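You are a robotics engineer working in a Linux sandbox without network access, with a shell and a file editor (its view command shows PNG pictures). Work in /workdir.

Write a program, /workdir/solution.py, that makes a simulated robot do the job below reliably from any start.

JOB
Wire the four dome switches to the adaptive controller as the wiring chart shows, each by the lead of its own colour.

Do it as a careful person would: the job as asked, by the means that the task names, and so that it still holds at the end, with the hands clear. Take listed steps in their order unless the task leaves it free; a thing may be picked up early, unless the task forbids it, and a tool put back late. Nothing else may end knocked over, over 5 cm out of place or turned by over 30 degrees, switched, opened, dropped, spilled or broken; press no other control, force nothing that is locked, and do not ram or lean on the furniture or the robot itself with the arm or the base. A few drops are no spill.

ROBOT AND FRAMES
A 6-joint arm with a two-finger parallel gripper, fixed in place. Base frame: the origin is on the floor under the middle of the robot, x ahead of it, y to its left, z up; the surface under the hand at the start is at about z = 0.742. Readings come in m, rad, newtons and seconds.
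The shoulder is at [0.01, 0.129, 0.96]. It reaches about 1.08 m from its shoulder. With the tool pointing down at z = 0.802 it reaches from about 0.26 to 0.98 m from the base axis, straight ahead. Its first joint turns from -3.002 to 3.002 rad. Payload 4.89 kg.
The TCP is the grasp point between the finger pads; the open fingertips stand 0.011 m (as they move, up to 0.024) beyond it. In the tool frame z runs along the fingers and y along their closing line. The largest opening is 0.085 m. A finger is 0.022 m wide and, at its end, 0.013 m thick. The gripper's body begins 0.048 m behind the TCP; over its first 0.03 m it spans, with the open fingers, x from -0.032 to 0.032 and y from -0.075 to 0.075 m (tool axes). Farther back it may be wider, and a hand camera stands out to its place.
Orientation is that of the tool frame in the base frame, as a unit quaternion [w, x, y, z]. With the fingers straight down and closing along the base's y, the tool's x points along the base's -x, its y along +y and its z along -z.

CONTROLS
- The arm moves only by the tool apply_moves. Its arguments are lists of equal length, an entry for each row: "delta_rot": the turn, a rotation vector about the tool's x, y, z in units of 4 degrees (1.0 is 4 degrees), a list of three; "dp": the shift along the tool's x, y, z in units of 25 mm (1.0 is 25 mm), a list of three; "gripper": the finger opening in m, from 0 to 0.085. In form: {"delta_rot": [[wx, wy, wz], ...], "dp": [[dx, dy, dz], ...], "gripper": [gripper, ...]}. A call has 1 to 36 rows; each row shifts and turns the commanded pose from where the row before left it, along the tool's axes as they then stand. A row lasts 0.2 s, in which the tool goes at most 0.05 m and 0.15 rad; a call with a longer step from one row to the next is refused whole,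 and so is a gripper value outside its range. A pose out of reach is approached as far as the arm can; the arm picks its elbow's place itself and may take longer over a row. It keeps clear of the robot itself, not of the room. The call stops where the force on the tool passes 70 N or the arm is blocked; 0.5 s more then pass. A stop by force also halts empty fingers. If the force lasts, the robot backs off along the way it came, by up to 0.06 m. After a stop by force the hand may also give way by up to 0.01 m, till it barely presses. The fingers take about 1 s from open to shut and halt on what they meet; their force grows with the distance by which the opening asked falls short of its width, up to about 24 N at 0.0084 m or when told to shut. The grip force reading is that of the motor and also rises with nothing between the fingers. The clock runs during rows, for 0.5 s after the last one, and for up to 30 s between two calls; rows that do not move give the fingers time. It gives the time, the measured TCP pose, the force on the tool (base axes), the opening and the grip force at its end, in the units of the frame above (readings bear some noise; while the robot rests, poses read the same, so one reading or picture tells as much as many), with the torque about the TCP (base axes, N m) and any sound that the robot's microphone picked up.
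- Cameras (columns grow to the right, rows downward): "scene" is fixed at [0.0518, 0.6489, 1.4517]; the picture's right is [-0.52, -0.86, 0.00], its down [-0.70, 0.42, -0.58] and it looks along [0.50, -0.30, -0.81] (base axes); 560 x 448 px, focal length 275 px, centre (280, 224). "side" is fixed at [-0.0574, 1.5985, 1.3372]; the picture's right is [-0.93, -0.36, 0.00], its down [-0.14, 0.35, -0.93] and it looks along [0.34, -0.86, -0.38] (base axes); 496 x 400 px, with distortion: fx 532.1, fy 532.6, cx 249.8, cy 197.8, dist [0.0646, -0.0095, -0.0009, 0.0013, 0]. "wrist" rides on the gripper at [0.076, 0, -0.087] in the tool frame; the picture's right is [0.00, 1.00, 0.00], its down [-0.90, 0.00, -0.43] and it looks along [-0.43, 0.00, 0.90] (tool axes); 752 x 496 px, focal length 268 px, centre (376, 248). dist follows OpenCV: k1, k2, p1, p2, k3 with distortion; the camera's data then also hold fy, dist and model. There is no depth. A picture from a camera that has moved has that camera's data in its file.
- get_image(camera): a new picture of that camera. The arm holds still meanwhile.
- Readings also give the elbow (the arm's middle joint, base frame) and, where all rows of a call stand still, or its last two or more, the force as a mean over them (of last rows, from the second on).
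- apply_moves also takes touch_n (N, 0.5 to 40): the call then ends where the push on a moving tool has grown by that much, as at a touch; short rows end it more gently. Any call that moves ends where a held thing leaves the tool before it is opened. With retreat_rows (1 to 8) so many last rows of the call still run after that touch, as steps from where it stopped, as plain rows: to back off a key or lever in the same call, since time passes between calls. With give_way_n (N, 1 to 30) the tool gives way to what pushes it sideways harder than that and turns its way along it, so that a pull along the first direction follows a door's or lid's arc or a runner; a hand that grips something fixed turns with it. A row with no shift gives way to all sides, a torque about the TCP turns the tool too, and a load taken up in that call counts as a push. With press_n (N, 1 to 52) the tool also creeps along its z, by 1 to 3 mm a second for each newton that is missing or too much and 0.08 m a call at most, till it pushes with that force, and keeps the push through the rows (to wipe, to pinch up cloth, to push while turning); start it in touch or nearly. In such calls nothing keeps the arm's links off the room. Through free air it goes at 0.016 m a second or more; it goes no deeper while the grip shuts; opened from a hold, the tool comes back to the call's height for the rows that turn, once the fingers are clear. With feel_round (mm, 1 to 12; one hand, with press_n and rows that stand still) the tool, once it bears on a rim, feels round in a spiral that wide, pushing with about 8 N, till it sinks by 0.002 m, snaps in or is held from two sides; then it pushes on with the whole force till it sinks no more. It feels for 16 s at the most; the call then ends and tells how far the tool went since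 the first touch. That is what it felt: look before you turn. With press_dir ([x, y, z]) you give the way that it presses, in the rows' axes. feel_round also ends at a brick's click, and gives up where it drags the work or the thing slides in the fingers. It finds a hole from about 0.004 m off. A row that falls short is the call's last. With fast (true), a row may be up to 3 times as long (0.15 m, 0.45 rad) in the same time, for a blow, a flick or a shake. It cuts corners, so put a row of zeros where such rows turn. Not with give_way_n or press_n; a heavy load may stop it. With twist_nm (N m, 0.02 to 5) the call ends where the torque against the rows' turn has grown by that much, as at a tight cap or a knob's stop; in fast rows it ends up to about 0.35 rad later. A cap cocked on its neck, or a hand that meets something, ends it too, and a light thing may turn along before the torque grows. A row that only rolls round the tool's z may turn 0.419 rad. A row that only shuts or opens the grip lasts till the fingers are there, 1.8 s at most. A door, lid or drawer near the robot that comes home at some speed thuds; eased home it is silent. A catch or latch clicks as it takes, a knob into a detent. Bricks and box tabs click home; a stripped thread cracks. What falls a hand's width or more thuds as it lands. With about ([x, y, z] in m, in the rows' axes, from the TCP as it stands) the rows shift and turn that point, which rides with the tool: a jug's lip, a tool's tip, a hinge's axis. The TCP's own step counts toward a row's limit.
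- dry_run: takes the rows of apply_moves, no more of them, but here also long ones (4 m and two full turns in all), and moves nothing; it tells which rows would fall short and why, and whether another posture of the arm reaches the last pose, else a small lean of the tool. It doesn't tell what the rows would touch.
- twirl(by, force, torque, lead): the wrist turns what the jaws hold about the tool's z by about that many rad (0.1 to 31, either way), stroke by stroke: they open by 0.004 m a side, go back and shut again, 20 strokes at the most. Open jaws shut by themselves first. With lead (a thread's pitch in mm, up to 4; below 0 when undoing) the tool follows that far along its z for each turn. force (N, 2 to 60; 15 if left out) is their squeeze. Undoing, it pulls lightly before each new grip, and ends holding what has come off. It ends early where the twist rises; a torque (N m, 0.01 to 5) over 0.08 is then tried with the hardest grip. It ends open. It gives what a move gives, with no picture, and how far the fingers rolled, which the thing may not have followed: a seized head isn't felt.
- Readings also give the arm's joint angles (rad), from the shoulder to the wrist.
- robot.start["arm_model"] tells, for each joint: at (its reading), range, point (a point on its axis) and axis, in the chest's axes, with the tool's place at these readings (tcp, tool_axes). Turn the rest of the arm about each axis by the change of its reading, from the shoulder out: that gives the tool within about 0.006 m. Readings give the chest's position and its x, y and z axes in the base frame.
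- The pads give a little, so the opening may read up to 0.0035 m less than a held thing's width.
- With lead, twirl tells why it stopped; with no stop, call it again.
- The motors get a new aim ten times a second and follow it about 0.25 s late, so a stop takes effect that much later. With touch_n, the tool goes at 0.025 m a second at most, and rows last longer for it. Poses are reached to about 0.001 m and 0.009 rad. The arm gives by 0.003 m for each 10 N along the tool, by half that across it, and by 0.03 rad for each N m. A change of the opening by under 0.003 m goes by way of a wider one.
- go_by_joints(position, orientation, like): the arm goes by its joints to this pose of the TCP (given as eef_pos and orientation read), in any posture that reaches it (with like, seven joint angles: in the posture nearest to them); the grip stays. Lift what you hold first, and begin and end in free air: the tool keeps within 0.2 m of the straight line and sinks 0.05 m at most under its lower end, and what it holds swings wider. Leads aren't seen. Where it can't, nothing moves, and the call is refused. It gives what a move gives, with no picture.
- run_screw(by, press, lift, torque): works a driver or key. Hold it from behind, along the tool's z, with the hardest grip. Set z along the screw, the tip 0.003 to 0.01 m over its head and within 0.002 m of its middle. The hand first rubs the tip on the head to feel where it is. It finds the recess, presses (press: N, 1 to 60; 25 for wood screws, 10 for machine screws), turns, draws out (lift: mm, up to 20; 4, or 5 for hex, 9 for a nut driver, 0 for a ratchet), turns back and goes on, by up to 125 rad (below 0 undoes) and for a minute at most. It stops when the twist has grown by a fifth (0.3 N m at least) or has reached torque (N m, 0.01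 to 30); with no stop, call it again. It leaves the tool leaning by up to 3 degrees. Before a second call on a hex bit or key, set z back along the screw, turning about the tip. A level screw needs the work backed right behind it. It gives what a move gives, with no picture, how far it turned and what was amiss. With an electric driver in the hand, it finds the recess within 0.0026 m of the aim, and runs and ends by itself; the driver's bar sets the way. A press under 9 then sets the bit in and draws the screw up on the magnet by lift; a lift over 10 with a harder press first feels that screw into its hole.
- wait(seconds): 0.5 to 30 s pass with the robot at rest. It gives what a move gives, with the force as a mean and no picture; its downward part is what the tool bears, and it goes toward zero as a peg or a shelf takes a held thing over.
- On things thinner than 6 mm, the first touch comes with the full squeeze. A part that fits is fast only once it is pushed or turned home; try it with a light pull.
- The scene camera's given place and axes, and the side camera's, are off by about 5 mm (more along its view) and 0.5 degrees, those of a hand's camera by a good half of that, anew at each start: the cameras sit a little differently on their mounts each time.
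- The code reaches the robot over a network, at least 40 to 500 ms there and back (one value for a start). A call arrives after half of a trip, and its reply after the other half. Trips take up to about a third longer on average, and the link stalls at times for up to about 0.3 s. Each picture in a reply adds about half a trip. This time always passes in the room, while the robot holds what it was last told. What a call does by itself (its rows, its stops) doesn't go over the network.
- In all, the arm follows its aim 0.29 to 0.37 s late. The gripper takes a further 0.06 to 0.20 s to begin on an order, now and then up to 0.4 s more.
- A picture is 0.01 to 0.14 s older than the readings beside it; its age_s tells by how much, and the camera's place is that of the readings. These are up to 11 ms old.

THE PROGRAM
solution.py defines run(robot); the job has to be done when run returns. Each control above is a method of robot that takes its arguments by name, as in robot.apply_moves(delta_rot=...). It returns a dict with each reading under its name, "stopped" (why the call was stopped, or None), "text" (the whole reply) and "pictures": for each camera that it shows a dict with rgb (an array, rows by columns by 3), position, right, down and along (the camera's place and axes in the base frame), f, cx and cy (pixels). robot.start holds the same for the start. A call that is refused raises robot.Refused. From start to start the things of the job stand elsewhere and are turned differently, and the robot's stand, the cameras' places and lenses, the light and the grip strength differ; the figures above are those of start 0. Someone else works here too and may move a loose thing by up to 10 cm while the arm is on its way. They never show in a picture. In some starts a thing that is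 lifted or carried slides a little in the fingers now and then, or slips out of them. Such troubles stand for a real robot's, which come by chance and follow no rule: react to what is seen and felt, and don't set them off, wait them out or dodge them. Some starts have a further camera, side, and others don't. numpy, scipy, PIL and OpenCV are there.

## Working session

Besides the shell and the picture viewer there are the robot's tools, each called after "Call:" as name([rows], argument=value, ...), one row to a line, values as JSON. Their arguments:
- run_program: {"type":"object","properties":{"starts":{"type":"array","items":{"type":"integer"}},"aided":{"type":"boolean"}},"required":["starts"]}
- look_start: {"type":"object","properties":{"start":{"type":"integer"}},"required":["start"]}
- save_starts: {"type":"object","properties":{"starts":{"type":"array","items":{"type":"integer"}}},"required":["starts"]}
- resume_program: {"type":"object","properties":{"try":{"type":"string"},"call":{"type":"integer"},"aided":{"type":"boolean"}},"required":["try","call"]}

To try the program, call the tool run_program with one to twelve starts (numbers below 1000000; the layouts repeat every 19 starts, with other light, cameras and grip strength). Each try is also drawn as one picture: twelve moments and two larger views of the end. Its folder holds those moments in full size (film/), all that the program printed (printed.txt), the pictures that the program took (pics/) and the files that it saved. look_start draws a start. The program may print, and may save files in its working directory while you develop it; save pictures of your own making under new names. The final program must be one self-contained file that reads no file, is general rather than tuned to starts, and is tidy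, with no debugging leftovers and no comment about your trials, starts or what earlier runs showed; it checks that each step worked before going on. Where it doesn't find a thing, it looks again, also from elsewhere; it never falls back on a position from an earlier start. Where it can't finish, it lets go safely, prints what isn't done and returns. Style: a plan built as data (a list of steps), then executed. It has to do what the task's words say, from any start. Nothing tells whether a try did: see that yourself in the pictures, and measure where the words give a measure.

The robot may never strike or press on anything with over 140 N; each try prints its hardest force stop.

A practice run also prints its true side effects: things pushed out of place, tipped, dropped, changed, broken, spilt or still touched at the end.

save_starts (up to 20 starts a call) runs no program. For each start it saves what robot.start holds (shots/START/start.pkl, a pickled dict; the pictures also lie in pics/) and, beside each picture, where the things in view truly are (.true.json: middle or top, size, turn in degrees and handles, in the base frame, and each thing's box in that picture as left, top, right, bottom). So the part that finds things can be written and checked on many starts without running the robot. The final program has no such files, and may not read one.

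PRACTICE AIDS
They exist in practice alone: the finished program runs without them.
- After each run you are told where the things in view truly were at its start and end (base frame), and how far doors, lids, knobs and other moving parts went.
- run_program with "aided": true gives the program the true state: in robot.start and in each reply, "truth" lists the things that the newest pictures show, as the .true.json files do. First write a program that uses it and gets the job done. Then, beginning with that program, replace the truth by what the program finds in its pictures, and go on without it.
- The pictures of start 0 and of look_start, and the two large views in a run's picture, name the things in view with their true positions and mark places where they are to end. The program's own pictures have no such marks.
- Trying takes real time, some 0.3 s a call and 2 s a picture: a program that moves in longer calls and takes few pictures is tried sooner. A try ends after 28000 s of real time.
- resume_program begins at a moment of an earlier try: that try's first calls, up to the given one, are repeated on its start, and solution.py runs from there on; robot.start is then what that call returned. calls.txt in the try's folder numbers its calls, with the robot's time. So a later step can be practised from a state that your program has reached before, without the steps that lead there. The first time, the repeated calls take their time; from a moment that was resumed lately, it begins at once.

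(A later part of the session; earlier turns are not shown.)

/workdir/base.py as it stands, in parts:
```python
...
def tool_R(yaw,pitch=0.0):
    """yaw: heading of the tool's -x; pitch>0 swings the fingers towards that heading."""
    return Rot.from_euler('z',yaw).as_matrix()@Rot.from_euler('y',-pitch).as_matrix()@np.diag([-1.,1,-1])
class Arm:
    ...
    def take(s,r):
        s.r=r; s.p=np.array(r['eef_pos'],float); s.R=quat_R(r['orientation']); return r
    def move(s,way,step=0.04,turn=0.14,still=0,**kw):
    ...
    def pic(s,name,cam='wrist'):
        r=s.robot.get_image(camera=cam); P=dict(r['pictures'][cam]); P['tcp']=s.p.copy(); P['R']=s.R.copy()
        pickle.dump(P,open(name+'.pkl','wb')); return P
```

Call:
run_program(starts=[0], aided=true)

```text
start 0: the program ran to its end; ended at 23 s after 21 calls; force stops 0; side effects: none; picture: runs/002_start0/film.png
truly, at the start (base frame, m): green lead middle [0.38, 0.595, 0.744]; green plug middle [0.349, 0.786, 0.748], turned -76.0 degrees; green plug middle [0.411, 0.403, 0.748], turned -83.0 degrees; red lead middle [0.286, 0.594, 0.744]; red plug middle [0.261, 0.786, 0.748], turned -93.0 degrees; red plug middle [0.312, 0.402, 0.748], turned -94.0 degrees; blue lead middle [0.329, 0.525, 0.744]; blue plug middle [0.323, 0.72, 0.748], turned -100.0 degrees; blue plug middle [0.316, 0.333, 0.748], turned -65.0 degrees; yellow lead middle [0.421, 0.509, 0.744]; yellow plug middle [0.412, 0.703, 0.748], turned -111.0 degrees; yellow plug middle [0.429, 0.315, 0.748], turned -64.0 degrees; encoder roller middle [0.506, 0.197, 0.76], turned -90.0 degrees; blue screwdriver middle [0.335, 0.19, 0.757], turned 0.0 degrees; encoder roller middle [0.506, 0.146, 0.76], turned -90.0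 degrees; brass idler roller middle [0.5, 0.095, 0.76], turned -90.0 degrees
truly, at the end (base frame, m): green lead middle [0.38, 0.595, 0.744]; green plug middle [0.349, 0.786, 0.748], turned -76.0 degrees; green plug middle [0.411, 0.403, 0.748], turned -83.0 degrees; red lead middle [0.286, 0.594, 0.744]; red plug middle [0.261, 0.786, 0.748], turned -93.0 degrees; red plug middle [0.312, 0.402, 0.748], turned -94.0 degrees; blue lead middle [0.329, 0.525, 0.744]; blue plug middle [0.323, 0.72, 0.748], turned -100.0 degrees; blue plug middle [0.316, 0.333, 0.748], turned -65.0 degrees; yellow lead middle [0.421, 0.509, 0.744]; yellow plug middle [0.412, 0.703, 0.748], turned -111.0 degrees; yellow plug middle [0.429, 0.315, 0.748], turned -64.0 degrees; blue screwdriver middle [0.335, 0.19, 0.757], turned 0.0 degrees; encoder roller middle [0.506, 0.197, 0.76], turned -90.0 degrees; encoder roller middle [0.506, 0.146, 0.76], turned -90.0 degrees; trackball housing middle [0.345, 0.07, 0.762], turned -90.0 degrees
68, 0.748], [0.428, 0.338, 0.748], [0.428, 0.338, 0.748], [0.413, 0.68, 0.748]], 'top_z': 0.748}, {'name': 'yellow plug', 'centre': [0.412, 0.703, 0.748], 'size': [0.012, 0.012, 0.05], 'yaw': -111.0, 'tilt': 90, 'foot_top_z': [0.742, 0.754]}, {'name': 'yellow plug', 'centre': [0.429, 0.315, 0.748], 'size': [0.012, 0.012, 0.05], 'yaw': -64.0, 'tilt': 90, 'foot_top_z': [0.742, 0.754]}, {'name': 'wiring chart', 'centre': [0.72, 0.57, 0.875], 'size': [0.42, 0.193, 0.265], 'yaw': -98.0, 'tilt': 0, 'foot_top_z': [0.742, 1.007]}, {'name': 'green arcade button', 'centre': [0.464, 0.841, 0.759], 'size': [0.033, 0.033, 0.033], 'yaw': 90.0, 'tilt': 0, 'foot_top_z': [0.742, 0.775]}, {'name': 'white arcade button', 'centre': [0.527, 0.841, 0.759], 'size': [0.027,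 0.027, 0.033], 'yaw': 90.0, 'tilt': 0, 'foot_top_z': [0.742, 0.775]}, {'name': 'encoder roller', 'centre': [0.506, 0.197, 0.76], 'size': [0.021, 0.021, 0.044], 'yaw': -90.0, 'tilt': 90, 'foot_top_z': [0.749, 0.771]}]}
dict_keys(['stopped', 'text', 'taken', 'truth', 'pictures']) taken
rows 4 real 1.4 clock 4.4 err [-0.8  0.6  0.2] [ 0.004 -0.002  0.   ] F [-0.5, -0.5, 0.1] w 0.0853 0.0 None []
rows 5 real 1.5 clock 6.6 err [ 1.4  1.  -3. ] [ 0.0006  0.0029 -0.004 ] F [0.2, 0.6, 0.3] w 0.0853 0.0 None []
rows 4 real 1.2 clock 8.5 err [0.8 0.3 1.1] [-0.0046  0.0029  0.0034] F [-0.5, -0.6, 0.2] w 0.0853 0.1 None []
rows 4 real 1.1 clock 10.4 err [-1.3  2.4  2.4] [-0.0003 -0.001   0.002 ] F [1.1, -0.5, 0.0] w 0.0853 0.0 None []
rows 4 real 1.7 clock 12.4 err [ 0.6 -0.5 -1.6] [ 0.0115 -0.0004 -0.0022] F [0.7, -0.2, -1.0] w 0.0853 0.1 None []
rows 4 real 1.1 clock 14.3 err [ 0.  -2.3  3.5] [-0.0038 -0.0023 -0.0014] F [0.2, -0.5, 0.2] w 0.0853 0.1 None []
rows 8 real 1.7 clock 17.0 err [ 0.5 -0.7 -4.5] [-0.0031 -0.0004 -0.0033] F [-0.8, 0.4, 0.4] w 0.0853 0.1 None []
rows 7 real 1.6 clock 19.5 err [ 0.4 -0.2  0.3] [ 0.004 -0.     0.01 ] F [-0.5, -0.1, 0.4] w 0.0853 0.0 None []
rows 12 real 2.4 clock 23.0 err [0.1 0.1 1.7] [-0.0014  0.0014 -0.0085] F [0.1, 0.6, 1.2] w 0.0853 0.1 None []
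clock: 23.0
eef_pos: [0.3121, 0.4001, 0.7817]
orientation: [0.0, 0.71, 0.704, -0.001]
wrist_force: [0.1, 0.6, 1.2]
wrist_torque: [-0.01, -0.02, 0.02]
gripper_width: 0.0853
grip_force: 0.1
joint angles: [0.721, 0.358, 0.0, 2.232, 2.588, 1.571, 2.3]
elbow: [0.1675, 0.1048, 1.3582]
joints allow a turn about the tool's z of: [0.698, -5.236]
chest position: [-0.0, -0.0, 0.9598]
chest axes: [[1.0, 0.0, 0.0], [0.0, 1.0, 0.0], [0.0, 0.0, 1.0]]
```

```bash
cd /workdir; ls -R runs/002_start0 | head -70; cat runs/002_start0/calls.txt; head -c 2500 runs/002_start0/printed.txt; cat > mont.py <<'EOF'
import sys,pickle,numpy as np,cv2
from PIL import Image
# mont.py out cols scale [x0,y0,x1,y1] files...
out,cols,sc=sys.argv[1],int(sys.argv[2]),float(sys.argv[3]); fs=sys.argv[4:]; crop=None
if fs[0].count(',')==3: crop=[int(v) for v in fs[0].split(',')]; fs=fs[1:]
ims=[]
for f in fs:
    im=pickle.load(open(f,'rb'))['rgb'] if f.endswith('pkl') else np.array(Image.open(f).convert('RGB'))
    if crop: im=im[crop[1]:crop[3],crop[0]:crop[2]]
    im=cv2.resize(np.ascontiguousarray(im),None,fx=sc,fy=sc,interpolation=cv2.INTER_CUBIC if sc>1 else cv2.INTER_AREA)
    cv2.putText(im,f.split('/')[-1][:-4],(3,13),0,0.45,(255,0,255),1)
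    ims.append(im)
W=max(i.shape[1] for i in ims);H=max(i.shape[0] for i in ims)
M=np.zeros((H*((len(ims)+cols-1)//cols),W*cols,3),np.uint8)
for j,i in enumerate(ims): M[(j//cols)*H:(j//cols)*H+i.shape[0],(j%cols)*W:(j%cols)*W+i.shape[1]]=i
Image.fromarray(M).save(out)
EOF
```

```text
runs/002_start0:
a0.pkl
a1.pkl
b0.pkl
b1.pkl
b2.pkl
c0.pkl
c1.pkl
c2.pkl
calls.txt
d0.pkl
d1.pkl
film
film.png
pics
printed.txt
solution.py

runs/002_start0/film:
00_0s.png
01_0s.png
02_3s.png
03_3s.png
04_9s.png
05_9s.png
06_14s.png
07_14s.png
08_20s.png
09_20s.png
10_23s.png
11_23s.png

runs/002_start0/pics:
000_scene.json
000_scene.png
000_side.json
000_side.png
000_wrist.json
000_wrist.png
002_wrist.json
002_wrist.png
003_scene.json
003_scene.png
005_wrist.json
005_wrist.png
007_wrist.json
007_wrist.png
010_wrist.json
010_wrist.png
012_wrist.json
012_wrist.png
014_wrist.json
014_wrist.png
017_wrist.json
017_wrist.png
019_wrist.json
019_wrist.png
022_wrist.json
022_wrist.png
024_wrist.json
024_wrist.png
1 2.3 s apply_moves
2 2.4 s get_image
3 2.7 s get_image
4 4.4 s apply_moves
5 4.6 s get_image
6 6.6 s apply_moves
7 6.7 s get_image
8 8.5 s apply_moves
9 8.7 s get_image
10 10.4 s apply_moves
11 10.6 s get_image
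12 12.4 s apply_moves
13 12.5 s get_image
14 14.3 s apply_moves
15 14.4 s get_image
16 17.0 s apply_moves
17 17.1 s get_image
18 19.5 s apply_moves
19 19.7 s get_image
20 23.0 s apply_moves
21 23.2 s get_image
rows 7 real 1.4 clock 2.3 err [-2.2 -0.8  0.7] [-0.004  0.     0.   ] F [0.0, 0.7, -0.1] w 0.0853 0.0 None []
clock: 2.3
eef_pos: [0.4178, 0.5292, 1.0007]
orientation: [0.0, 0.0, 1.0, -0.002]
wrist_force: [0.0, 0.7, -0.1]
wrist_torque: [0.01, -0.01, 0.01]
gripper_width: 0.0853
grip_force: 0.0
joint angles: [0.766, 0.361, 0.0, 1.506, 1.866, 1.573, 0.766]
elbow: [0.1641, 0.111, 1.3588]
joints allow a turn about the tool's z of: [2.269, -3.665]
chest position: [-0.0, 0.0001, 0.9598]
chest axes: [[1.0, 0.0001, 0.0], [-0.0001, 1.0, 0.0], [0.0, 0.0, 1.0]]
{'stopped': None, 'clock': 2.3, 'eef_pos': [0.4178, 0.5292, 1.0007], 'orientation': [0.0, 0.0, 1.0, -0.002], 'wrist_force': [0.0, 0.7, -0.1], 'wrist_torque': [0.01, -0.01, 0.01], 'gripper_width': 0.0853, 'grip_force': 0.0, 'joint angles': [0.766, 0.361, 0.0, 1.506, 1.866, 1.573, 0.766], 'elbow': [0.1641, 0.111, 1.3588], "joints allow a turn about the tool's z of": [2.269, -3.665], 'chest position': [-0.0, 0.0001, 0.9598], 'chest axes': [[1.0, 0.0001, 0.0], [-0.0001, 1.0, 0.0], [0.0, 0.0, 1.0]], 'truth': [{'name': 'green lead', 'centre': [0.38, 0.595, 0.744], 'corners': [[0.353, 0.764, 0.748], [0.407, 0.426, 0.748], [0.407, 0.426, 0.748], [0.353, 0.764, 0.748]], 'top_z': 0.748}, {'name': 'green plug', 'centre': [0.349, 0.786, 0.748], 'size': [0.012, 0.012, 0.05], 'yaw': -76.0, 'tilt': 90, 'foot_top_z': [0.742, 0.754]}, {'name': 'green plug', 'centre': [0.411, 0.403, 0.748], 'size': [0.012, 0.012, 0.05], 'yaw': -83.0, 'tilt': 90, 'foot_top_z': [0.742, 0.754]}, {'name': 'red lead', 'centre': [0.286, 0.594, 0.744], 'corners':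 [[0.264, 0.764, 0.748], [0.309, 0.425, 0.748], [0.309, 0.425, 0.748], [0.264, 0.764, 0.748]], 'top_z': 0.748}, {'name': 'red plug', 'centre': [0.261, 0.786, 0.748], 'size': [0.012, 0.012, 0.05], 'yaw': -93.0, 'tilt': 90, 'foot_top_z': [0.742, 0.754]}, {'name': 'red plug', 'centre': [0.312, 0.402, 0.748], 'size': [0.012, 0.012, 0.05], 'yaw': -94.0, 'tilt': 90, 'foot_top_z': [0.742, 0.754]}, {'name': 'blue lead', 'centre': [0.329, 0.525, 0.744], 'corners': [[0.323, 0.697, 0.748], [0.316, 0.356, 0.748], [0.316, 0.356, 0.748], [0.323, 0.697, 0.748]], 'top_z': 0.748}, {'name': 'blue plug', 'centre': [0.323, 0.72, 0.748], 'size': [0.012, 0.012, 0.05], 'yaw': -100.0, 'tilt': 90, 'foot_top_z': [0.742, 0.754]}, {'name': 'blue plug', 'centre': [0.316, 0.333, 0.748], 'size': [0.012, 0.012, 0.05], 'yaw': -65.0, 'tilt': 90, 'foot_top_z': [0.742, 0.754]}, {'name': 'yellow lead', 'centre': [0.421, 0.509, 0.7
```

```bash
cd /workdir; R=runs/002_start0; python3 mont.py v/m.png 2 1 $R/a0.pkl $R/a1.pkl $R/b0.pkl $R/b1.pkl $R/c0.pkl $R/d1.pkl
```

```text
(no output)
```

View /workdir/v/m.png

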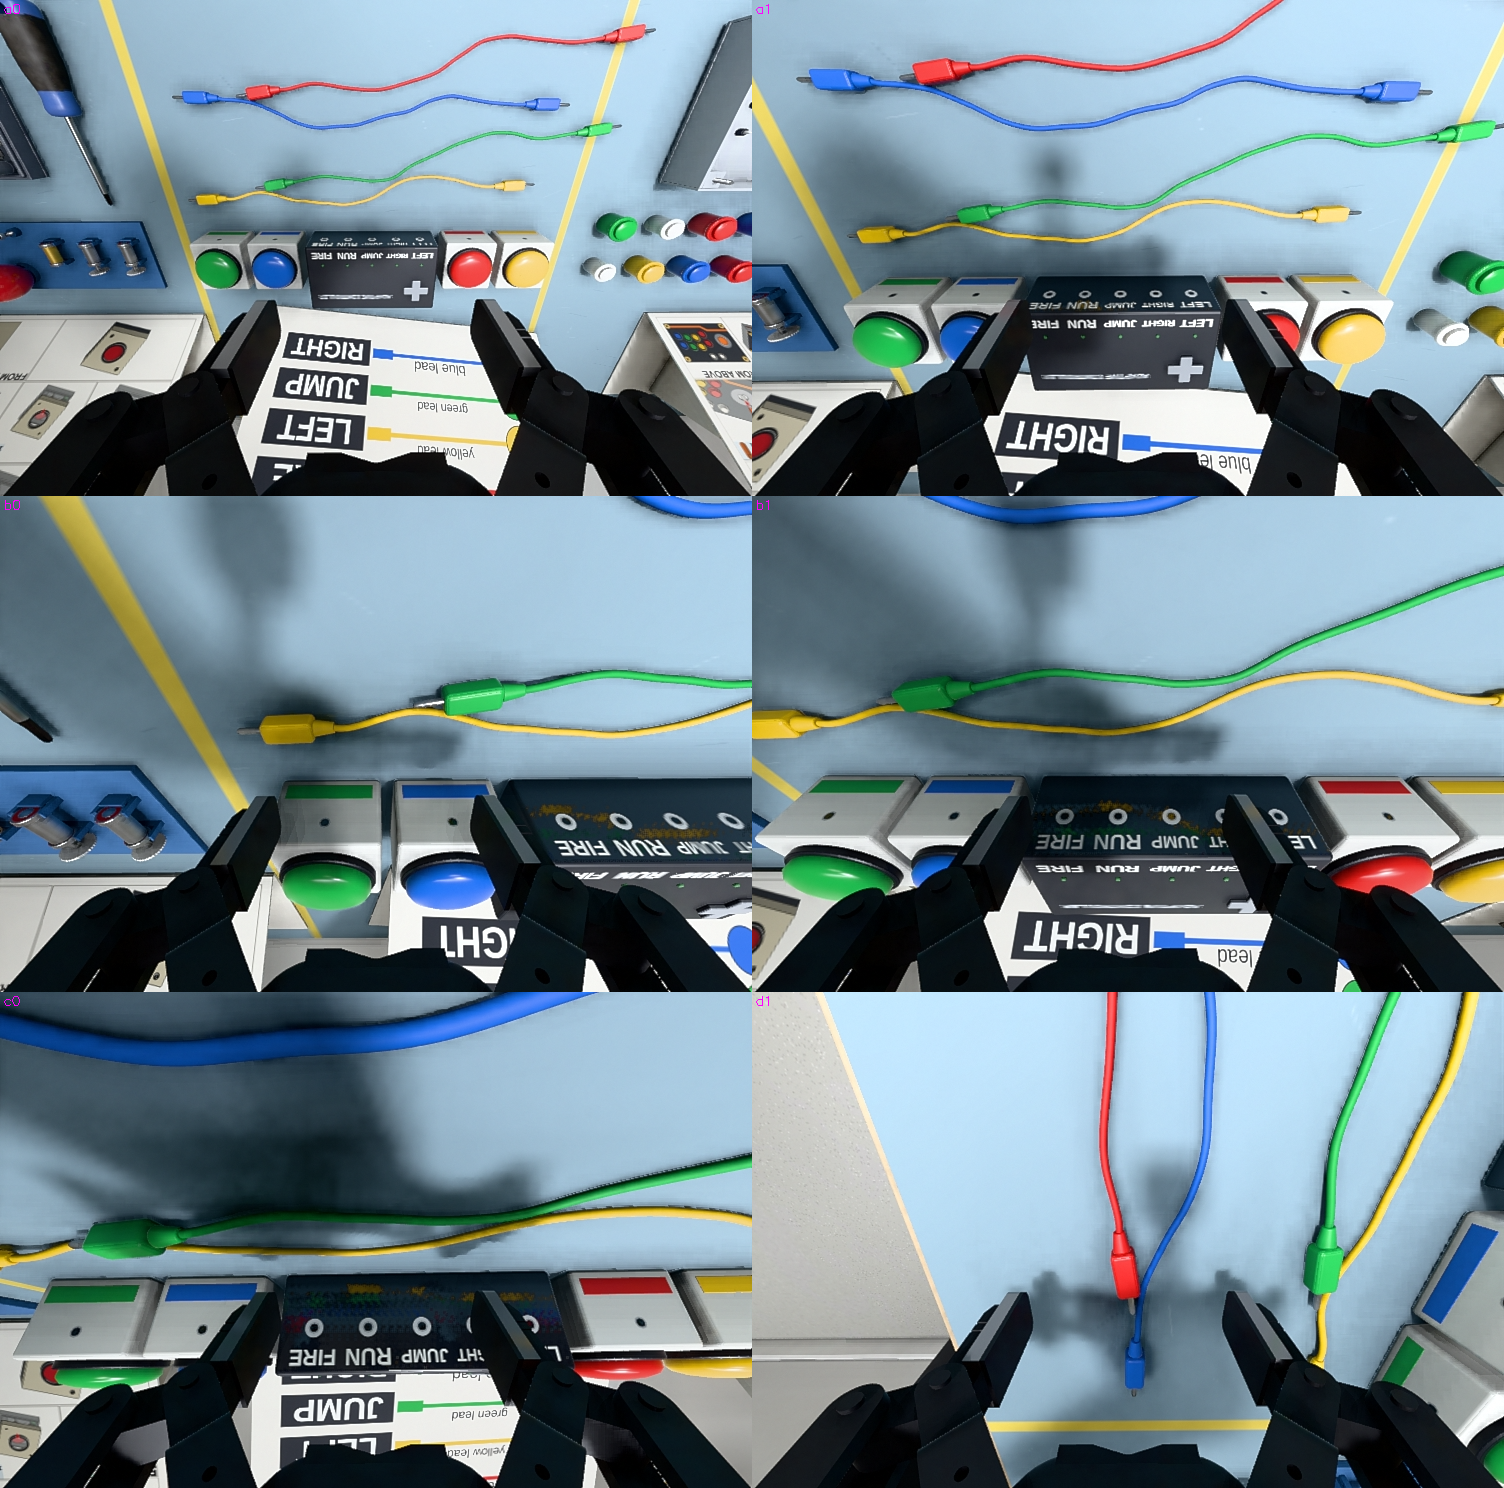

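```bash
cd /workdir; R=runs/002_start0; python3 - <<'EOF'
import pickle,cv2,numpy as np
from PIL import Image
R='runs/002_start0/'
def crop(n,b,s):
    im=pickle.load(open(R+n+'.pkl','rb'))['rgb'][b[1]:b[3],b[0]:b[2]]
    return cv2.resize(np.ascontiguousarray(im),None,fx=s,fy=s,interpolation=cv2.INTER_CUBIC)
A=crop('b0',(230,160,580,400),3); B=crop('c1',(260,260,610,400),3); C=crop('d1',(330,220,420,420),4);D=crop('d1',(530,220,620,330),4)
M=np.zeros((1240,1050+360,3),np.uint8)
M[:720,:1050]=A;M[720:720+420,:1050]=B;M[:800,1050:]=C;M[800:,1050:]=D
Image.fromarray(M).save('v/m.png')
for n in 'a0 a1 b0 b1 b2 c0 c1 c2 d0 d1'.split():
    P=pickle.load(open(R+n+'.pkl','rb')); 
    print(n,P['position'],np.round(P['R'].T@(P['position']-P['tcp']),4),np.round(P['R'].T@P['along'],4),np.round(P['R'].T@P['right'],4),P['age_s'],P['f'])
EOF
```

```text
a0 [0.3413 0.5288 1.0874] [ 0.0765 -0.0007 -0.0867] [-0.4307  0.0027  0.9025] [-6.0e-04  1.0e+00 -3.3e-03] 0.02 268.1
a1 [0.3423 0.5295 0.9668] [ 0.0767 -0.0008 -0.0868] [-4.302e-01  8.000e-04  9.027e-01] [-5.e-04  1.e+00 -1.e-03] 0.023 268.1
b0 [0.343  0.3608 0.8576] [ 0.0763 -0.0006 -0.0868] [-0.4311 -0.0018  0.9023] [3.e-04 1.e+00 2.e-03] 0.031 268.1
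b1 [0.3421 0.4996 0.8621] [ 0.0765 -0.0006 -0.0872] [-0.4307  0.0011  0.9025] [-3.0e-04  1.0e+00 -1.3e-03] 0.037 268.1
b2 [0.3398 0.6514 0.8622] [ 0.0767 -0.0008 -0.0864] [-4.310e-01  4.000e-04  9.023e-01] [-0.0013  1.     -0.0011] 0.02 268.1
c0 [0.3162 0.4989 0.7955] [ 0.0764 -0.0007 -0.0868] [-0.4314 -0.0023  0.9021] [-0.0011  1.      0.0021] 0.039 268.1
c1 [0.3155 0.3569 0.8005] [ 0.0764 -0.001  -0.0869] [-0.4312 -0.0018  0.9022] [-2.0e-04  1.0e+00  1.9e-03] 0.025 268.1
c2 [0.3157 0.6489 0.7928] [ 0.0766 -0.0008 -0.0872] [-0.4299  0.0027  0.9028] [ 9.0e-04  1.0e+00 -2.7e-03] 0.015 268.1
d0 [0.284  0.3982 0.8673] [ 0.0764 -0.0005 -0.087 ] [-0.4288 -0.0018  0.9034] [-7.0e-04  1.0e+00  1.6e-03] 0.024 268.1
d1 [0.3127 0.4756 0.8681] [ 0.0754 -0.0002 -0.0865] [-4.306e-01 -5.000e-04  9.025e-01] [-0.e+00  1.e+00  4.e-04] 0.038 268.1
```

View /workdir/v/m.png

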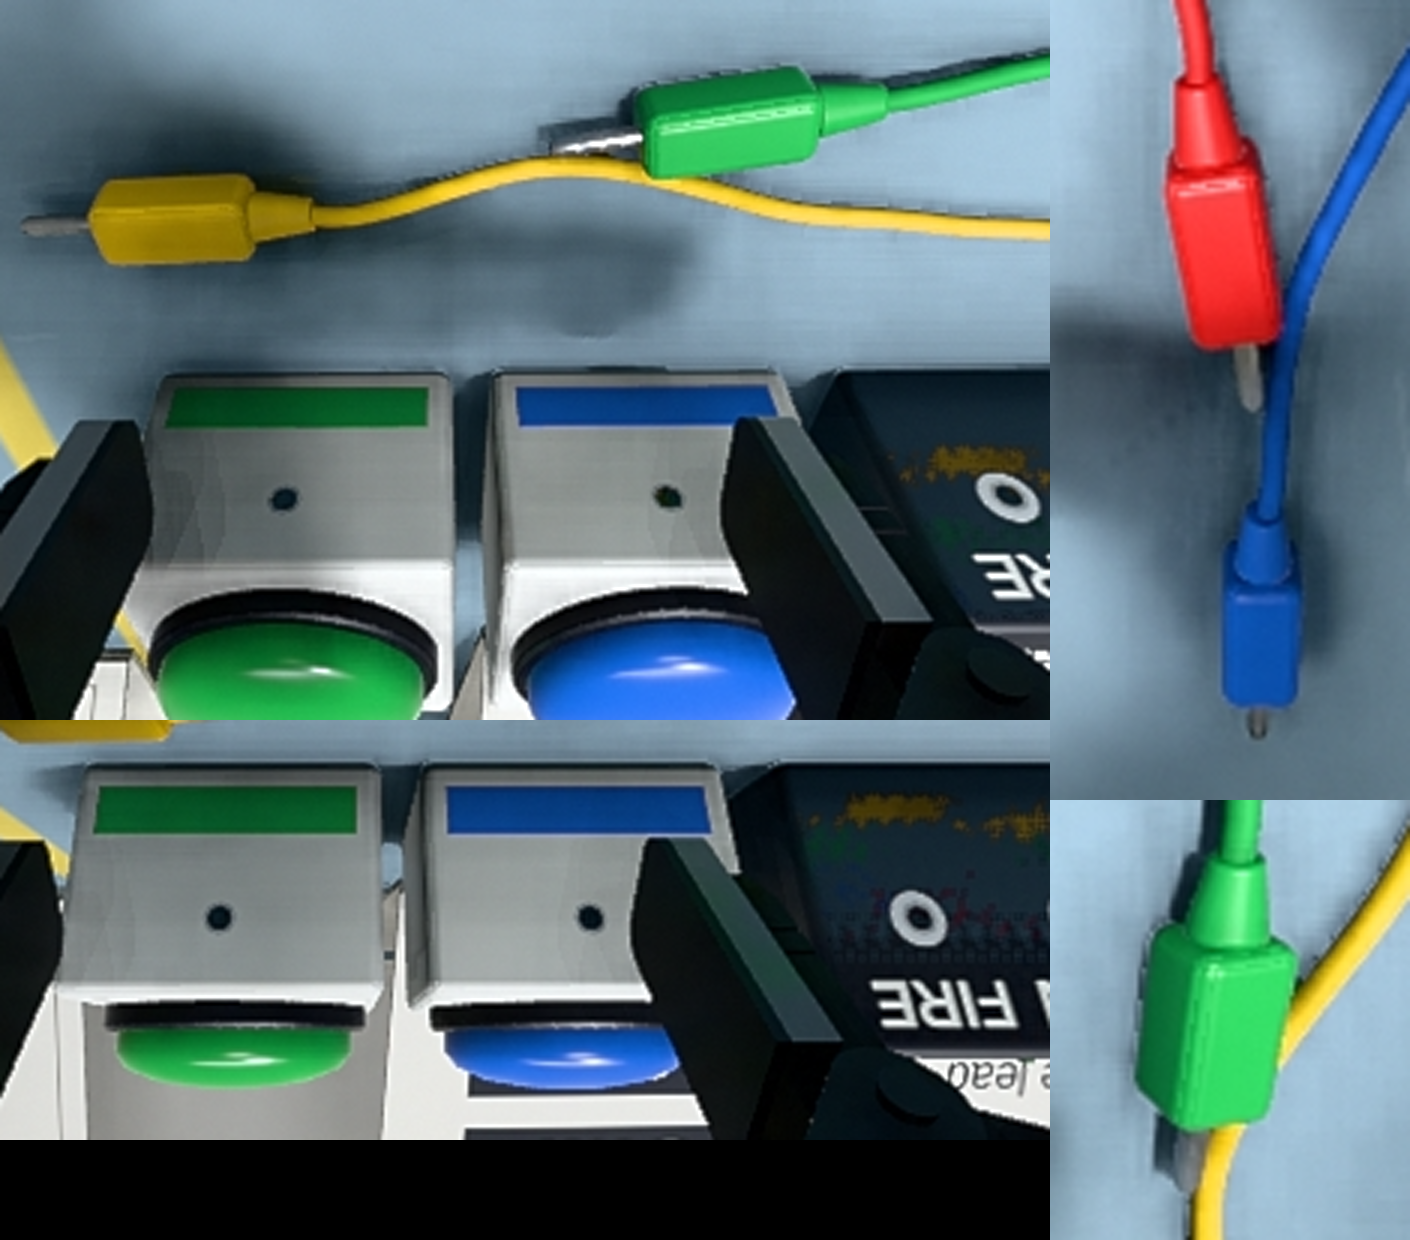

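```bash
cd /workdir; cat > geo.py <<'EOF'
import numpy as np,pickle,cv2
def load(f): return pickle.load(open(f,'rb'))
def ray(P,u,v):
    d=P['along']+P['right']*(u-P['cx'])/P['f']+P['down']*(v-P['cy'])/P['f']; return d/np.linalg.norm(d)
def proj(P,X):
    d=np.asarray(X)-P['position']; z=d@P['along']
    return np.stack([P['cx']+P['f']*(d@P['right'])/z,P['cy']+P['f']*(d@P['down'])/z],-1)
def tri(obs):
    A=np.zeros((3,3));b=np.zeros(3)
    for P,u,v in obs:
        d=ray(P,u,v);M=np.eye(3)-np.outer(d,d);A+=M;b+=M@P['position']
    X=np.linalg.solve(A,b); return X,[np.round(proj(P,X)-[u,v],1) for P,u,v in obs]
def rect(P,o,eu,ev,w,h,res):
    u,v=np.meshgrid(np.arange(w)*res,np.arange(h)*res)
    X=np.asarray(o)+u[...,None]*np.asarray(eu)+v[...,None]*np.asarray(ev)
    q=proj(P,X).astype(np.float32)
    return cv2.remap(np.ascontiguousarray(P['rgb']),q[...,0],q[...,1],cv2.INTER_CUBIC)
EOF
python3 - <<'EOF'
from geo import *
from PIL import Image
R='runs/002_start0/'
L={n:load(R+n+'.pkl') for n in 'a0 a1 b0 b1 b2 c0 c1 c2 d0 d1'.split()}
print('green',tri([(L['b0'],324.7,326),(L['c1'],332.7,325.7),(L['a1'],894-752,295),(L['c0'],76,1331-992)]))
print('fire',tri([(L['b0'],565.7,325.7),(L['c1'],565.8,326),(L['a1'],1049-752,293),(L['c0'],314,1328-992),(L['b1'],1065-752,816-496)]))
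print('run',tri([(L['a1'],1085-752,293),(L['c0'],368,1327-992),(L['b1'],1118-752,816-496)]))
EOF
```

```text
green (array([0.47476931, 0.33139029, 0.77810603]), [array([-0.8,  0.7]), array([0., 0.]), array([-1.5, -1.5]), array([ 4.7, -0.2])])
fire (array([0.47399032, 0.46400578, 0.77821714]), [array([0.2, 0.1]), array([-1.4,  0.8]), array([ 0.5, -0.7]), array([0.9, 0.2]), array([-0.6, -0.4])])
run (array([0.47504285, 0.4939539 , 0.77776968]), [array([ 0.1, -0.1]), array([ 0.2, -0.1]), array([-0.3,  0.2])])
```

```bash
cd /workdir; python3 - <<'EOF'
from geo import *
from PIL import Image
R='runs/002_start0/'
L={n:load(R+n+'.pkl') for n in 'a0 a1 b0 b1 b2 c0 c1 c2 d0 d1'.split()}
rows=[]
for n in ['a0','a1','c1','c0','c2']:
    im=rect(L[n],[0.4745,0.77,0.82],[0,-1,0],[0,0,-1],1470,250,1/3000)
    for k in range(0,1470,30): cv2.line(im,(k,240 if k%150 else 228),(k,250),(255,0,255),1)
    for k in range(0,250,30): cv2.line(im,(0,k),(10,k),(255,0,255),1)
    rows.append(im)
Image.fromarray(np.vstack(rows)).save('v/m.png')
EOF
```

```text
(no output)
```

View /workdir/v/m.png

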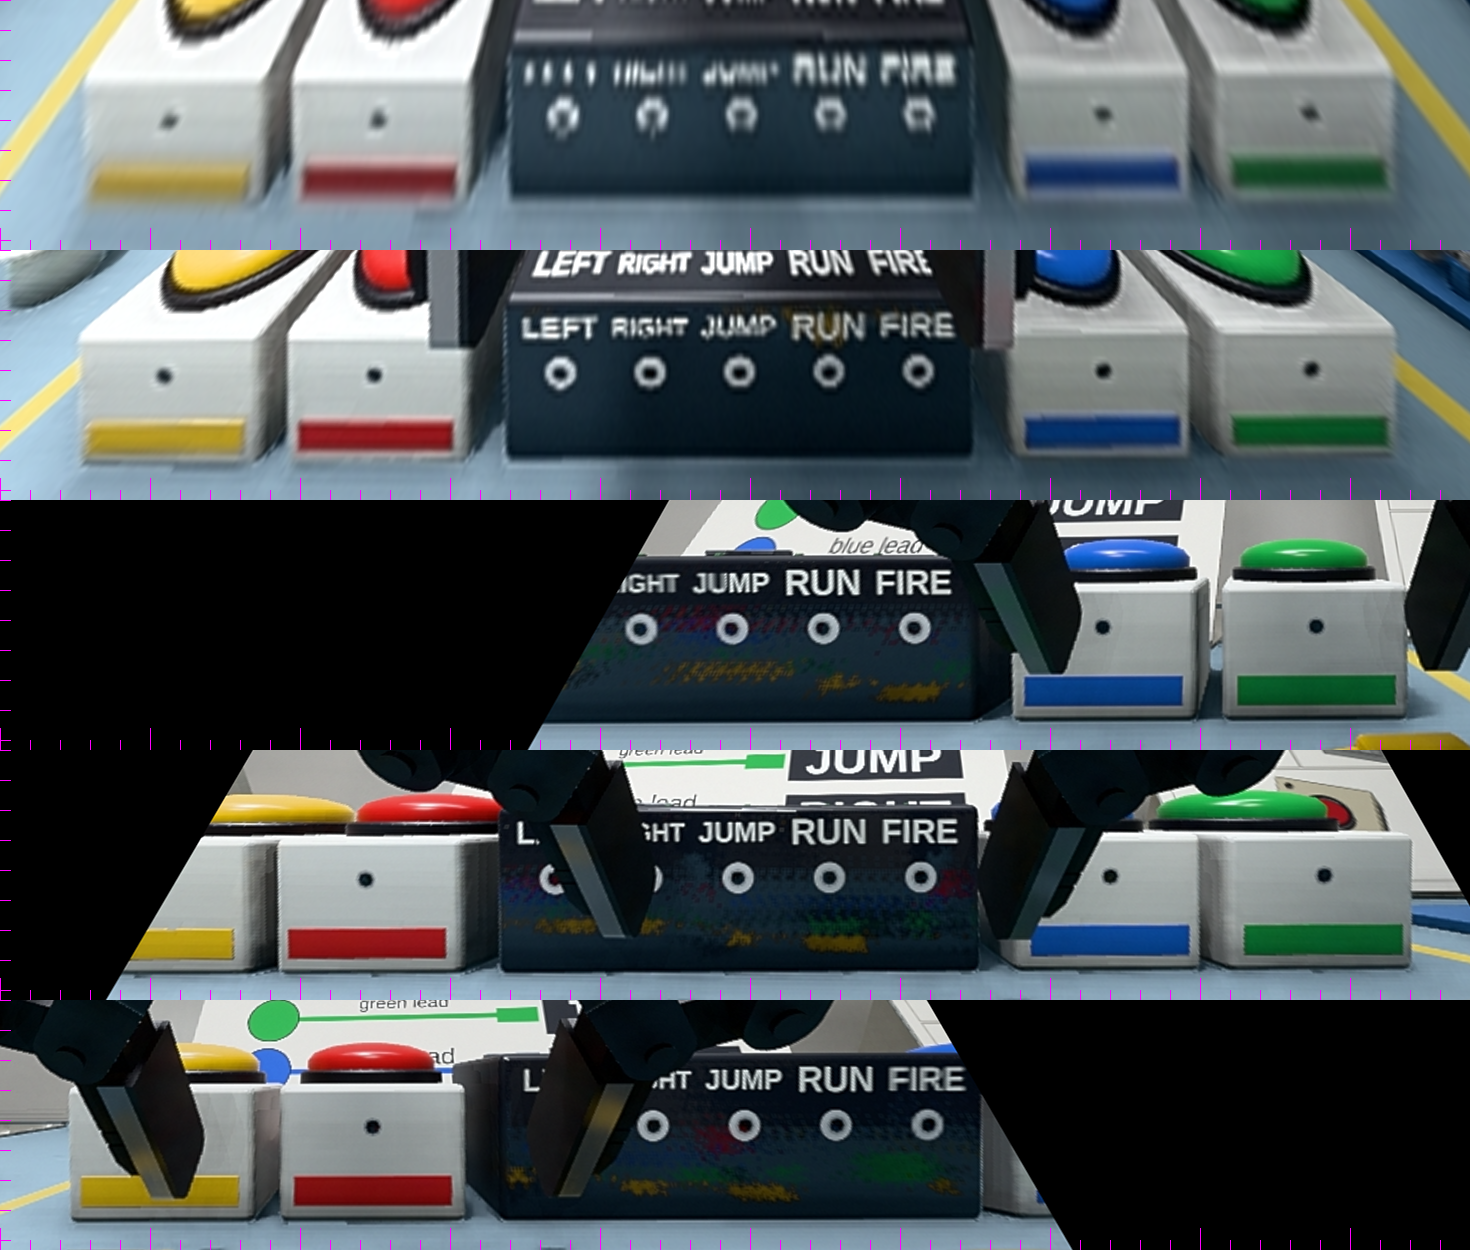

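```bash
cd /workdir; cat base.py > solution.py; cat >> solution.py <<'EOF'
def run(robot):
    a=Arm(robot)
    k=0
    for p,yaw,pit in [([0.42,0.52,0.86],0,0.3),([0.40,0.52,0.80],0,0.6),([0.43,0.40,0.82],0,0.0),([0.43,0.65,0.82],0,0.0),([0.42,0.62,0.82],-0.7,0.4),([0.42,0.42,0.82],0.7,0.4),([0.42,0.40,0.80],-0.5,0.6),([0.42,0.64,0.80],0.5,0.6)]:
        a.move([(p,tool_R(yaw,pit))],still=3); a.pic(f'j{k}'); k+=1
    a.move([([0.429,0.315-0.076,0.81],tool_R(-np.pi/2),0.085)],still=3); a.pic('p0')
    a.move([([0.429,0.315,0.81],tool_R(-np.pi/2),0.03)],still=5); a.pic('p1')
    for g in (0.0,0.012,0.02,0.03):
        a.move([([0.429,0.315,0.81],tool_R(-np.pi/2),g)],still=5); a.pic(f'g{int(g*1000)}')
    a.move([([0.429,0.315,0.78],tool_R(-np.pi/2),0.03)],still=2)
    r=a.move([([0.429,0.315,0.755],tool_R(-np.pi/2),0.03)],step=0.004,touch_n=3); print(r['text'])
    a.move([(a.p+[0,0,0.002],tool_R(-np.pi/2),0.03)],still=2); a.pic('p2')
    r=a.move([(a.p,tool_R(-np.pi/2),0.0)],still=3); print(r['text']); a.pic('p3')
    a.move([(a.p+[0,0,0.04],tool_R(-np.pi/2),0.0)],still=2); a.pic('p4')
    r=a.move([([0.43,0.332,0.80],tool_R(0),0.0)],still=3); a.pic('p5'); print(r['text'])
    print([t for t in r['truth'] if 'yellow plug' in t['name']])
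    a.pic('s','scene')
EOF
```

```text
(no output)
```

Call:
run_program(starts=[0], aided=true)

```text
start 0: the program ran to its end; ended at 55 s after 39 calls; force stops 0; side effects: none; picture: runs/003_start0/film.png
truly, at the start (base frame, m): green lead middle [0.38, 0.595, 0.744]; green plug middle [0.349, 0.786, 0.748], turned -76.0 degrees; green plug middle [0.411, 0.403, 0.748], turned -83.0 degrees; red lead middle [0.286, 0.594, 0.744]; red plug middle [0.261, 0.786, 0.748], turned -93.0 degrees; red plug middle [0.312, 0.402, 0.748], turned -94.0 degrees; blue lead middle [0.329, 0.525, 0.744]; blue plug middle [0.323, 0.72, 0.748], turned -100.0 degrees; blue plug middle [0.316, 0.333, 0.748], turned -65.0 degrees; yellow lead middle [0.421, 0.509, 0.744]; yellow plug middle [0.412, 0.703, 0.748], turned -111.0 degrees; yellow plug middle [0.429, 0.315, 0.748], turned -64.0 degrees; encoder roller middle [0.506, 0.197, 0.76], turned -90.0 degrees; blue screwdriver middle [0.335, 0.19, 0.757], turned 0.0 degrees; encoder roller middle [0.506, 0.146, 0.76], turned -90.0 degrees; brass idler roller middle [0.5, 0.095, 0.76], turned -90.0 degrees
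truly, at the end (base frame, m): green lead middle [0.38, 0.595, 0.744]; green plug middle [0.349, 0.786, 0.748], turned -76.0 degrees; green plug middle [0.411, 0.403, 0.748], turned -83.0 degrees; red lead middle [0.286, 0.594, 0.744]; red plug middle [0.261, 0.786, 0.748], turned -93.0 degrees; red plug middle [0.312, 0.402, 0.748], turned -94.0 degrees; blue lead middle [0.329, 0.525, 0.744]; blue plug middle [0.323, 0.72, 0.748], turned -100.0 degrees; blue plug middle [0.316, 0.333, 0.748], turned -65.0 degrees; yellow lead middle [0.421, 0.509, 0.744]; yellow plug middle [0.412, 0.703, 0.748], turned -111.0 degrees; yellow plug middle [0.429, 0.315, 0.748], turned -64.0 degrees; encoder roller middle [0.506, 0.197, 0.76], turned -90.0 degrees; blue screwdriver middle [0.335, 0.19, 0.757], turned 0.0 degrees; encoder roller middle [0.506, 0.146, 0.76], turned -90.0 degrees; roller rest middle [0.512, 0.105, 0.751], turned -90.0 degrees
7] [ 0.0014  0.0014 -0.0028] F [-0.5, -0.2, 1.2] w 0.0303 0.2 stopped in row 3: the force on the tool changed by as much as was asked; the commanded pose now lies on the row's line, as far along as the tool got []
clock: 44.7
eef_pos: [0.4294, 0.3142, 0.7787]
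orientation: [-0.001, 0.708, 0.706, 0.0]
wrist_force: [-0.5, -0.2, 1.2]
wrist_torque: [0.0, -0.04, -0.02]
gripper_width: 0.0303
grip_force: 0.2
joint angles: [0.424, 0.384, 0.0, 2.203, 2.585, 1.569, 1.995]
elbow: [0.2024, 0.0713, 1.3514]
joints allow a turn about the tool's z of: [1.047, -5.061]
chest position: [-0.0, -0.0, 0.9598]
chest axes: [[1.0, 0.0, 0.0], [0.0, 1.0, 0.0], [0.0, 0.0, 1.0]]
stopped in row 3: the force on the tool changed by as much as was asked; the commanded pose now lies on the row's line, as far along as the tool got
rows 3 real 1.9 clock 46.2 err [-0.1  0.   0.4] [-0.0028 -0.0028 -0.    ] F [-0.9, -0.4, -0.7] w 0.0303 0.0 None []
rows 4 real 1.5 clock 48.1 err [ 0.1 -0.1  0. ] [ 0.0014  0.0042 -0.    ] F [0.4, -0.1, 0.3] w 0.0 19.7 None []
clock: 48.1
eef_pos: [0.4294, 0.3141, 0.7811]
orientation: [-0.002, 0.707, 0.707, -0.001]
wrist_force: [0.4, -0.1, 0.3]
mean force: [-0.12, -0.09, -0.13]
wrist_torque: [0.03, -0.03, 0.0]
gripper_width: 0.0
grip_force: 19.7
joint angles: [0.422, 0.379, 0.0, 2.199, 2.576, 1.567, 1.995]
elbow: [0.2023, 0.0722, 1.3558]
joints allow a turn about the tool's z of: [1.047, -5.061]
chest position: [-0.0, -0.0, 0.9598]
chest axes: [[1.0, 0.0, 0.0], [0.0, 1.0, 0.0], [0.0, 0.0, 1.0]]
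rows 4 real 1.6 clock 50.1 err [-0.5  0.7  0.7] [-0.0014 -0.0042 -0.    ] F [-0.1, 0.3, -0.5] w 0.0 19.2 None []
rows 15 real 3.6 clock 54.2 err [ 0.2 -0.4 -1.5] [ 0.002 -0.002  0.002] F [-0.7, -0.2, 0.2] w 0.0 19.5 None []
clock: 54.2
eef_pos: [0.4302, 0.3316, 0.7985]
orientation: [0.001, -0.001, 1.0, 0.001]
wrist_force: [-0.7, -0.2, 0.2]
mean force: [-0.24, -0.13, -0.12]
wrist_torque: [0.03, 0.0, -0.03]
gripper_width: 0.0
grip_force: 19.5
joint angles: [0.457, 0.356, 0.0, 2.159, 2.519, 1.569, 0.454]
elbow: [0.1885, 0.072, 1.3613]
joints allow a turn about the tool's z of: [2.618, -3.491]
chest position: [-0.0, -0.0, 0.9598]
chest axes: [[1.0, 0.0, 0.0], [0.0, 1.0, 0.0], [0.0, 0.0, 1.0]]
[{'name': 'yellow plug', 'centre': [0.412, 0.703, 0.748], 'size': [0.012, 0.012, 0.05], 'yaw': -111.0, 'tilt': 90, 'foot_top_z': [0.742, 0.754]}, {'name': 'yellow plug', 'centre': [0.429, 0.315, 0.748], 'size': [0.012, 0.012, 0.05], 'yaw': -64.0, 'tilt': 90, 'foot_top_z': [0.742, 0.754]}]
```

```bash
cd /workdir; R=runs/003_start0; grep ^rows $R/printed.txt | cut -c1-150; python3 mont.py v/m.png 3 1.5 220,60,540,440 $R/p0.pkl $R/p1.pkl $R/g0.pkl $R/g12.pkl $R/p2.pkl $R/p3.pkl
```

```text
rows 12 real 2.4 clock 3.2 err [-2.4  0.6 -0.3] [-0.0014  0.0009 -0.0043] F [0.0, 0.5, 0.0] w 0.0853 0.0 None []
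rows 6 real 1.3 clock 5.6 err [ 0.6 -0.6  0.3] [-0.0012 -0.003   0.0038] F [-0.1, -0.1, 0.6] w 0.0853 0.1 None []
rows 8 real 1.8 clock 8.3 err [ 1.2  0.6 -2. ] [0.004 0.    0.002] F [-0.2, 0.0, -0.3] w 0.0853 0.0 None []
rows 10 real 1.9 clock 11.4 err [ 1.8 -1.1 -0.5] [-0.004  0.002  0.   ] F [-0.7, 0.2, 0.9] w 0.0853 0.1 None []
rows 9 real 1.9 clock 14.3 err [-0.4  0.2  1.7] [ 0.0051 -0.005  -0.0008] F [-0.4, -1.0, 0.3] w 0.0853 0.0 None []
rows 14 real 2.9 clock 18.2 err [0.1 0.  0.3] [-0.0018  0.0054 -0.0026] F [0.3, 0.3, 1.3] w 0.0853 0.0 None []
rows 12 real 2.7 clock 21.7 err [-0.1 -0.5  0.2] [ 0.001  -0.0039  0.0012] F [-0.3, 0.2, -0.7] w 0.0853 0.0 None []
rows 11 real 2.6 clock 25.1 err [ 0.7  0.1 -0.9] [0.002  0.0053 0.0024] F [0.4, -0.5, 0.1] w 0.0853 0.1 None []
rows 19 real 3.8 clock 29.9 err [-2.6 -0.2  3.2] [-0.0042 -0.0042 -0.    ] F [1.2, -0.5, -0.6] w 0.0853 0.1 None []
rows 7 real 1.9 clock 32.5 err [0.3 0.5 0.4] [ 0.0014  0.0042 -0.    ] F [0.0, -0.1, -1.0] w 0.0304 0.0 None []
rows 6 real 1.7 clock 34.8 err [-0.4 -0.4 -1. ] [-0.0042 -0.0014 -0.    ] F [-1.1, -0.6, -0.4] w 0.0002 19.3 None []
rows 6 real 1.8 clock 37.1 err [0.1 0.5 0.4] [-0.0042 -0.0014 -0.    ] F [0.4, 0.4, 0.1] w 0.0121 0.0 None []
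rows 6 real 1.7 clock 39.5 err [ 0.4  0.5 -0.6] [ 0.0099  0.0014 -0.    ] F [0.0, -1.1, 0.4] w 0.0199 0.1 None []
rows 6 real 1.6 clock 41.8 err [-0.3 -0.4 -0.8] [-0.0042 -0.0014 -0.    ] F [0.8, -0.4, 0.5] w 0.0303 0.2 None []
rows 3 real 1.3 clock 43.5 err [-0.8 -1.1  0.7] [ 0.0028  0.0057 -0.    ] F [-1.0, -0.3, -0.4] w 0.0303 0.1 None []
rows 7 real 1.1 clock 44.7 err [ 0.4 -0.8 23.7] [ 0.0014  0.0014 -0.0028] F [-0.5, -0.2, 1.2] w 0.0303 0.2 stopped in row 3: the force on the tool cha
rows 3 real 1.9 clock 46.2 err [-0.1  0.   0.4] [-0.0028 -0.0028 -0.    ] F [-0.9, -0.4, -0.7] w 0.0303 0.0 None []
rows 4 real 1.5 clock 48.1 err [ 0.1 -0.1  0. ] [ 0.0014  0.0042 -0.    ] F [0.4, -0.1, 0.3] w 0.0 19.7 None []
rows 4 real 1.6 clock 50.1 err [-0.5  0.7  0.7] [-0.0014 -0.0042 -0.    ] F [-0.1, 0.3, -0.5] w 0.0 19.2 None []
rows 15 real 3.6 clock 54.2 err [ 0.2 -0.4 -1.5] [ 0.002 -0.002  0.002] F [-0.7, -0.2, 0.2] w 0.0 19.5 None []
```

View /workdir/v/m.png

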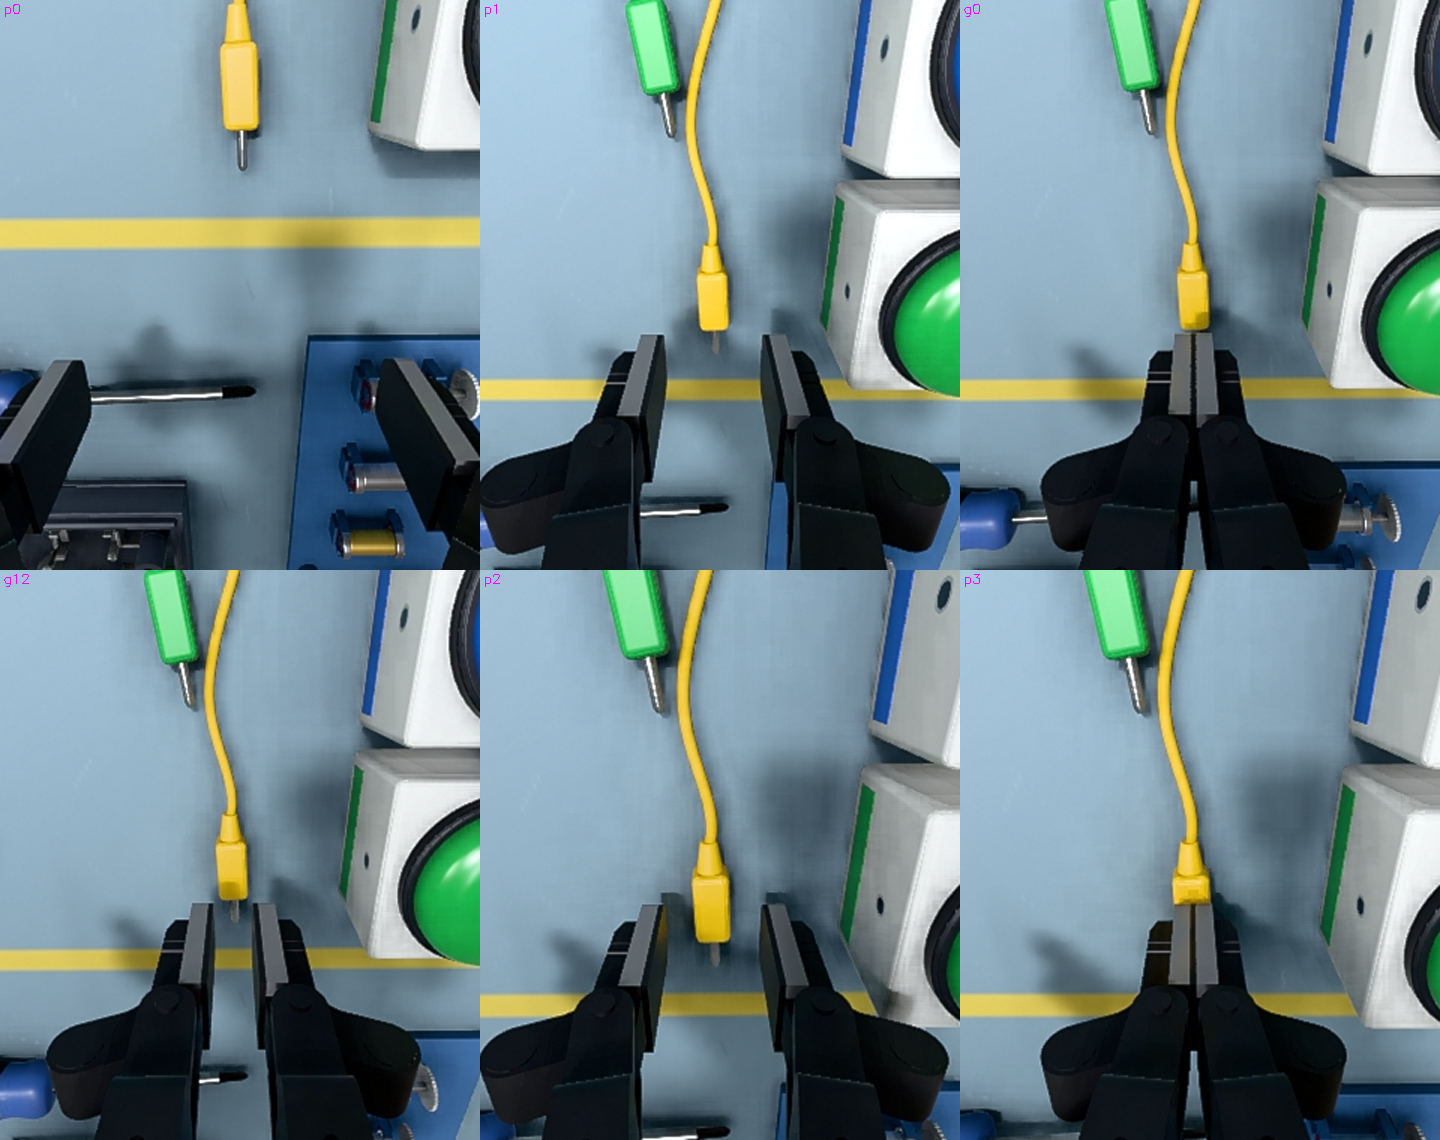

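```bash
cd /workdir; cat base.py > solution.py; cat >> solution.py <<'EOF'
def run(robot):
    a=Arm(robot)
    a.move([([0.43,0.332,0.82],tool_R(0),0.02)],still=3)
    p0=a.p.copy()
    def step(d,n=1,still=2,**kw):
        r=a.take(robot.apply_moves(delta_rot=[[0,0,0]]*(n+still),dp=[[-d[0]/25/n,d[1]/25/n,-d[2]/25/n]]*n+[[0,0,0]]*still,gripper=[0.02]*(n+still),**kw))
        print(d,np.round((a.p-p0)*1000,1),r['orientation'],r['wrist_force'],r.get('mean force'),r['clock'],(r['stopped'] or '')[:30])
    for i in range(3): step([0,0,0])
    for i in range(5): step([0,0.3,0])
    for i in range(5): step([0,-0.3,0])
    for i in range(4): step([0,0,1])
    for i in range(4): step([0,0,-1])
    for i in range(3): step([2,0,0])
    for i in range(3): step([-2,0,0])
    step([0,100,0],n=3); step([0,0,0]); step([0,0,0]); step([0,-100,0],n=3); step([0,0,0])
    for t in (1.5,2,3,3,4):
        step([0,0,-20],n=10,still=0,touch_n=t); step([0,0,20],n=10,still=0,touch_n=t)
    for t in (1.5,2,3):
        step([20,0,0],n=10,still=0,touch_n=t); step([-20,0,0],n=10,still=0,touch_n=t)
EOF
```

```text
(no output)
```

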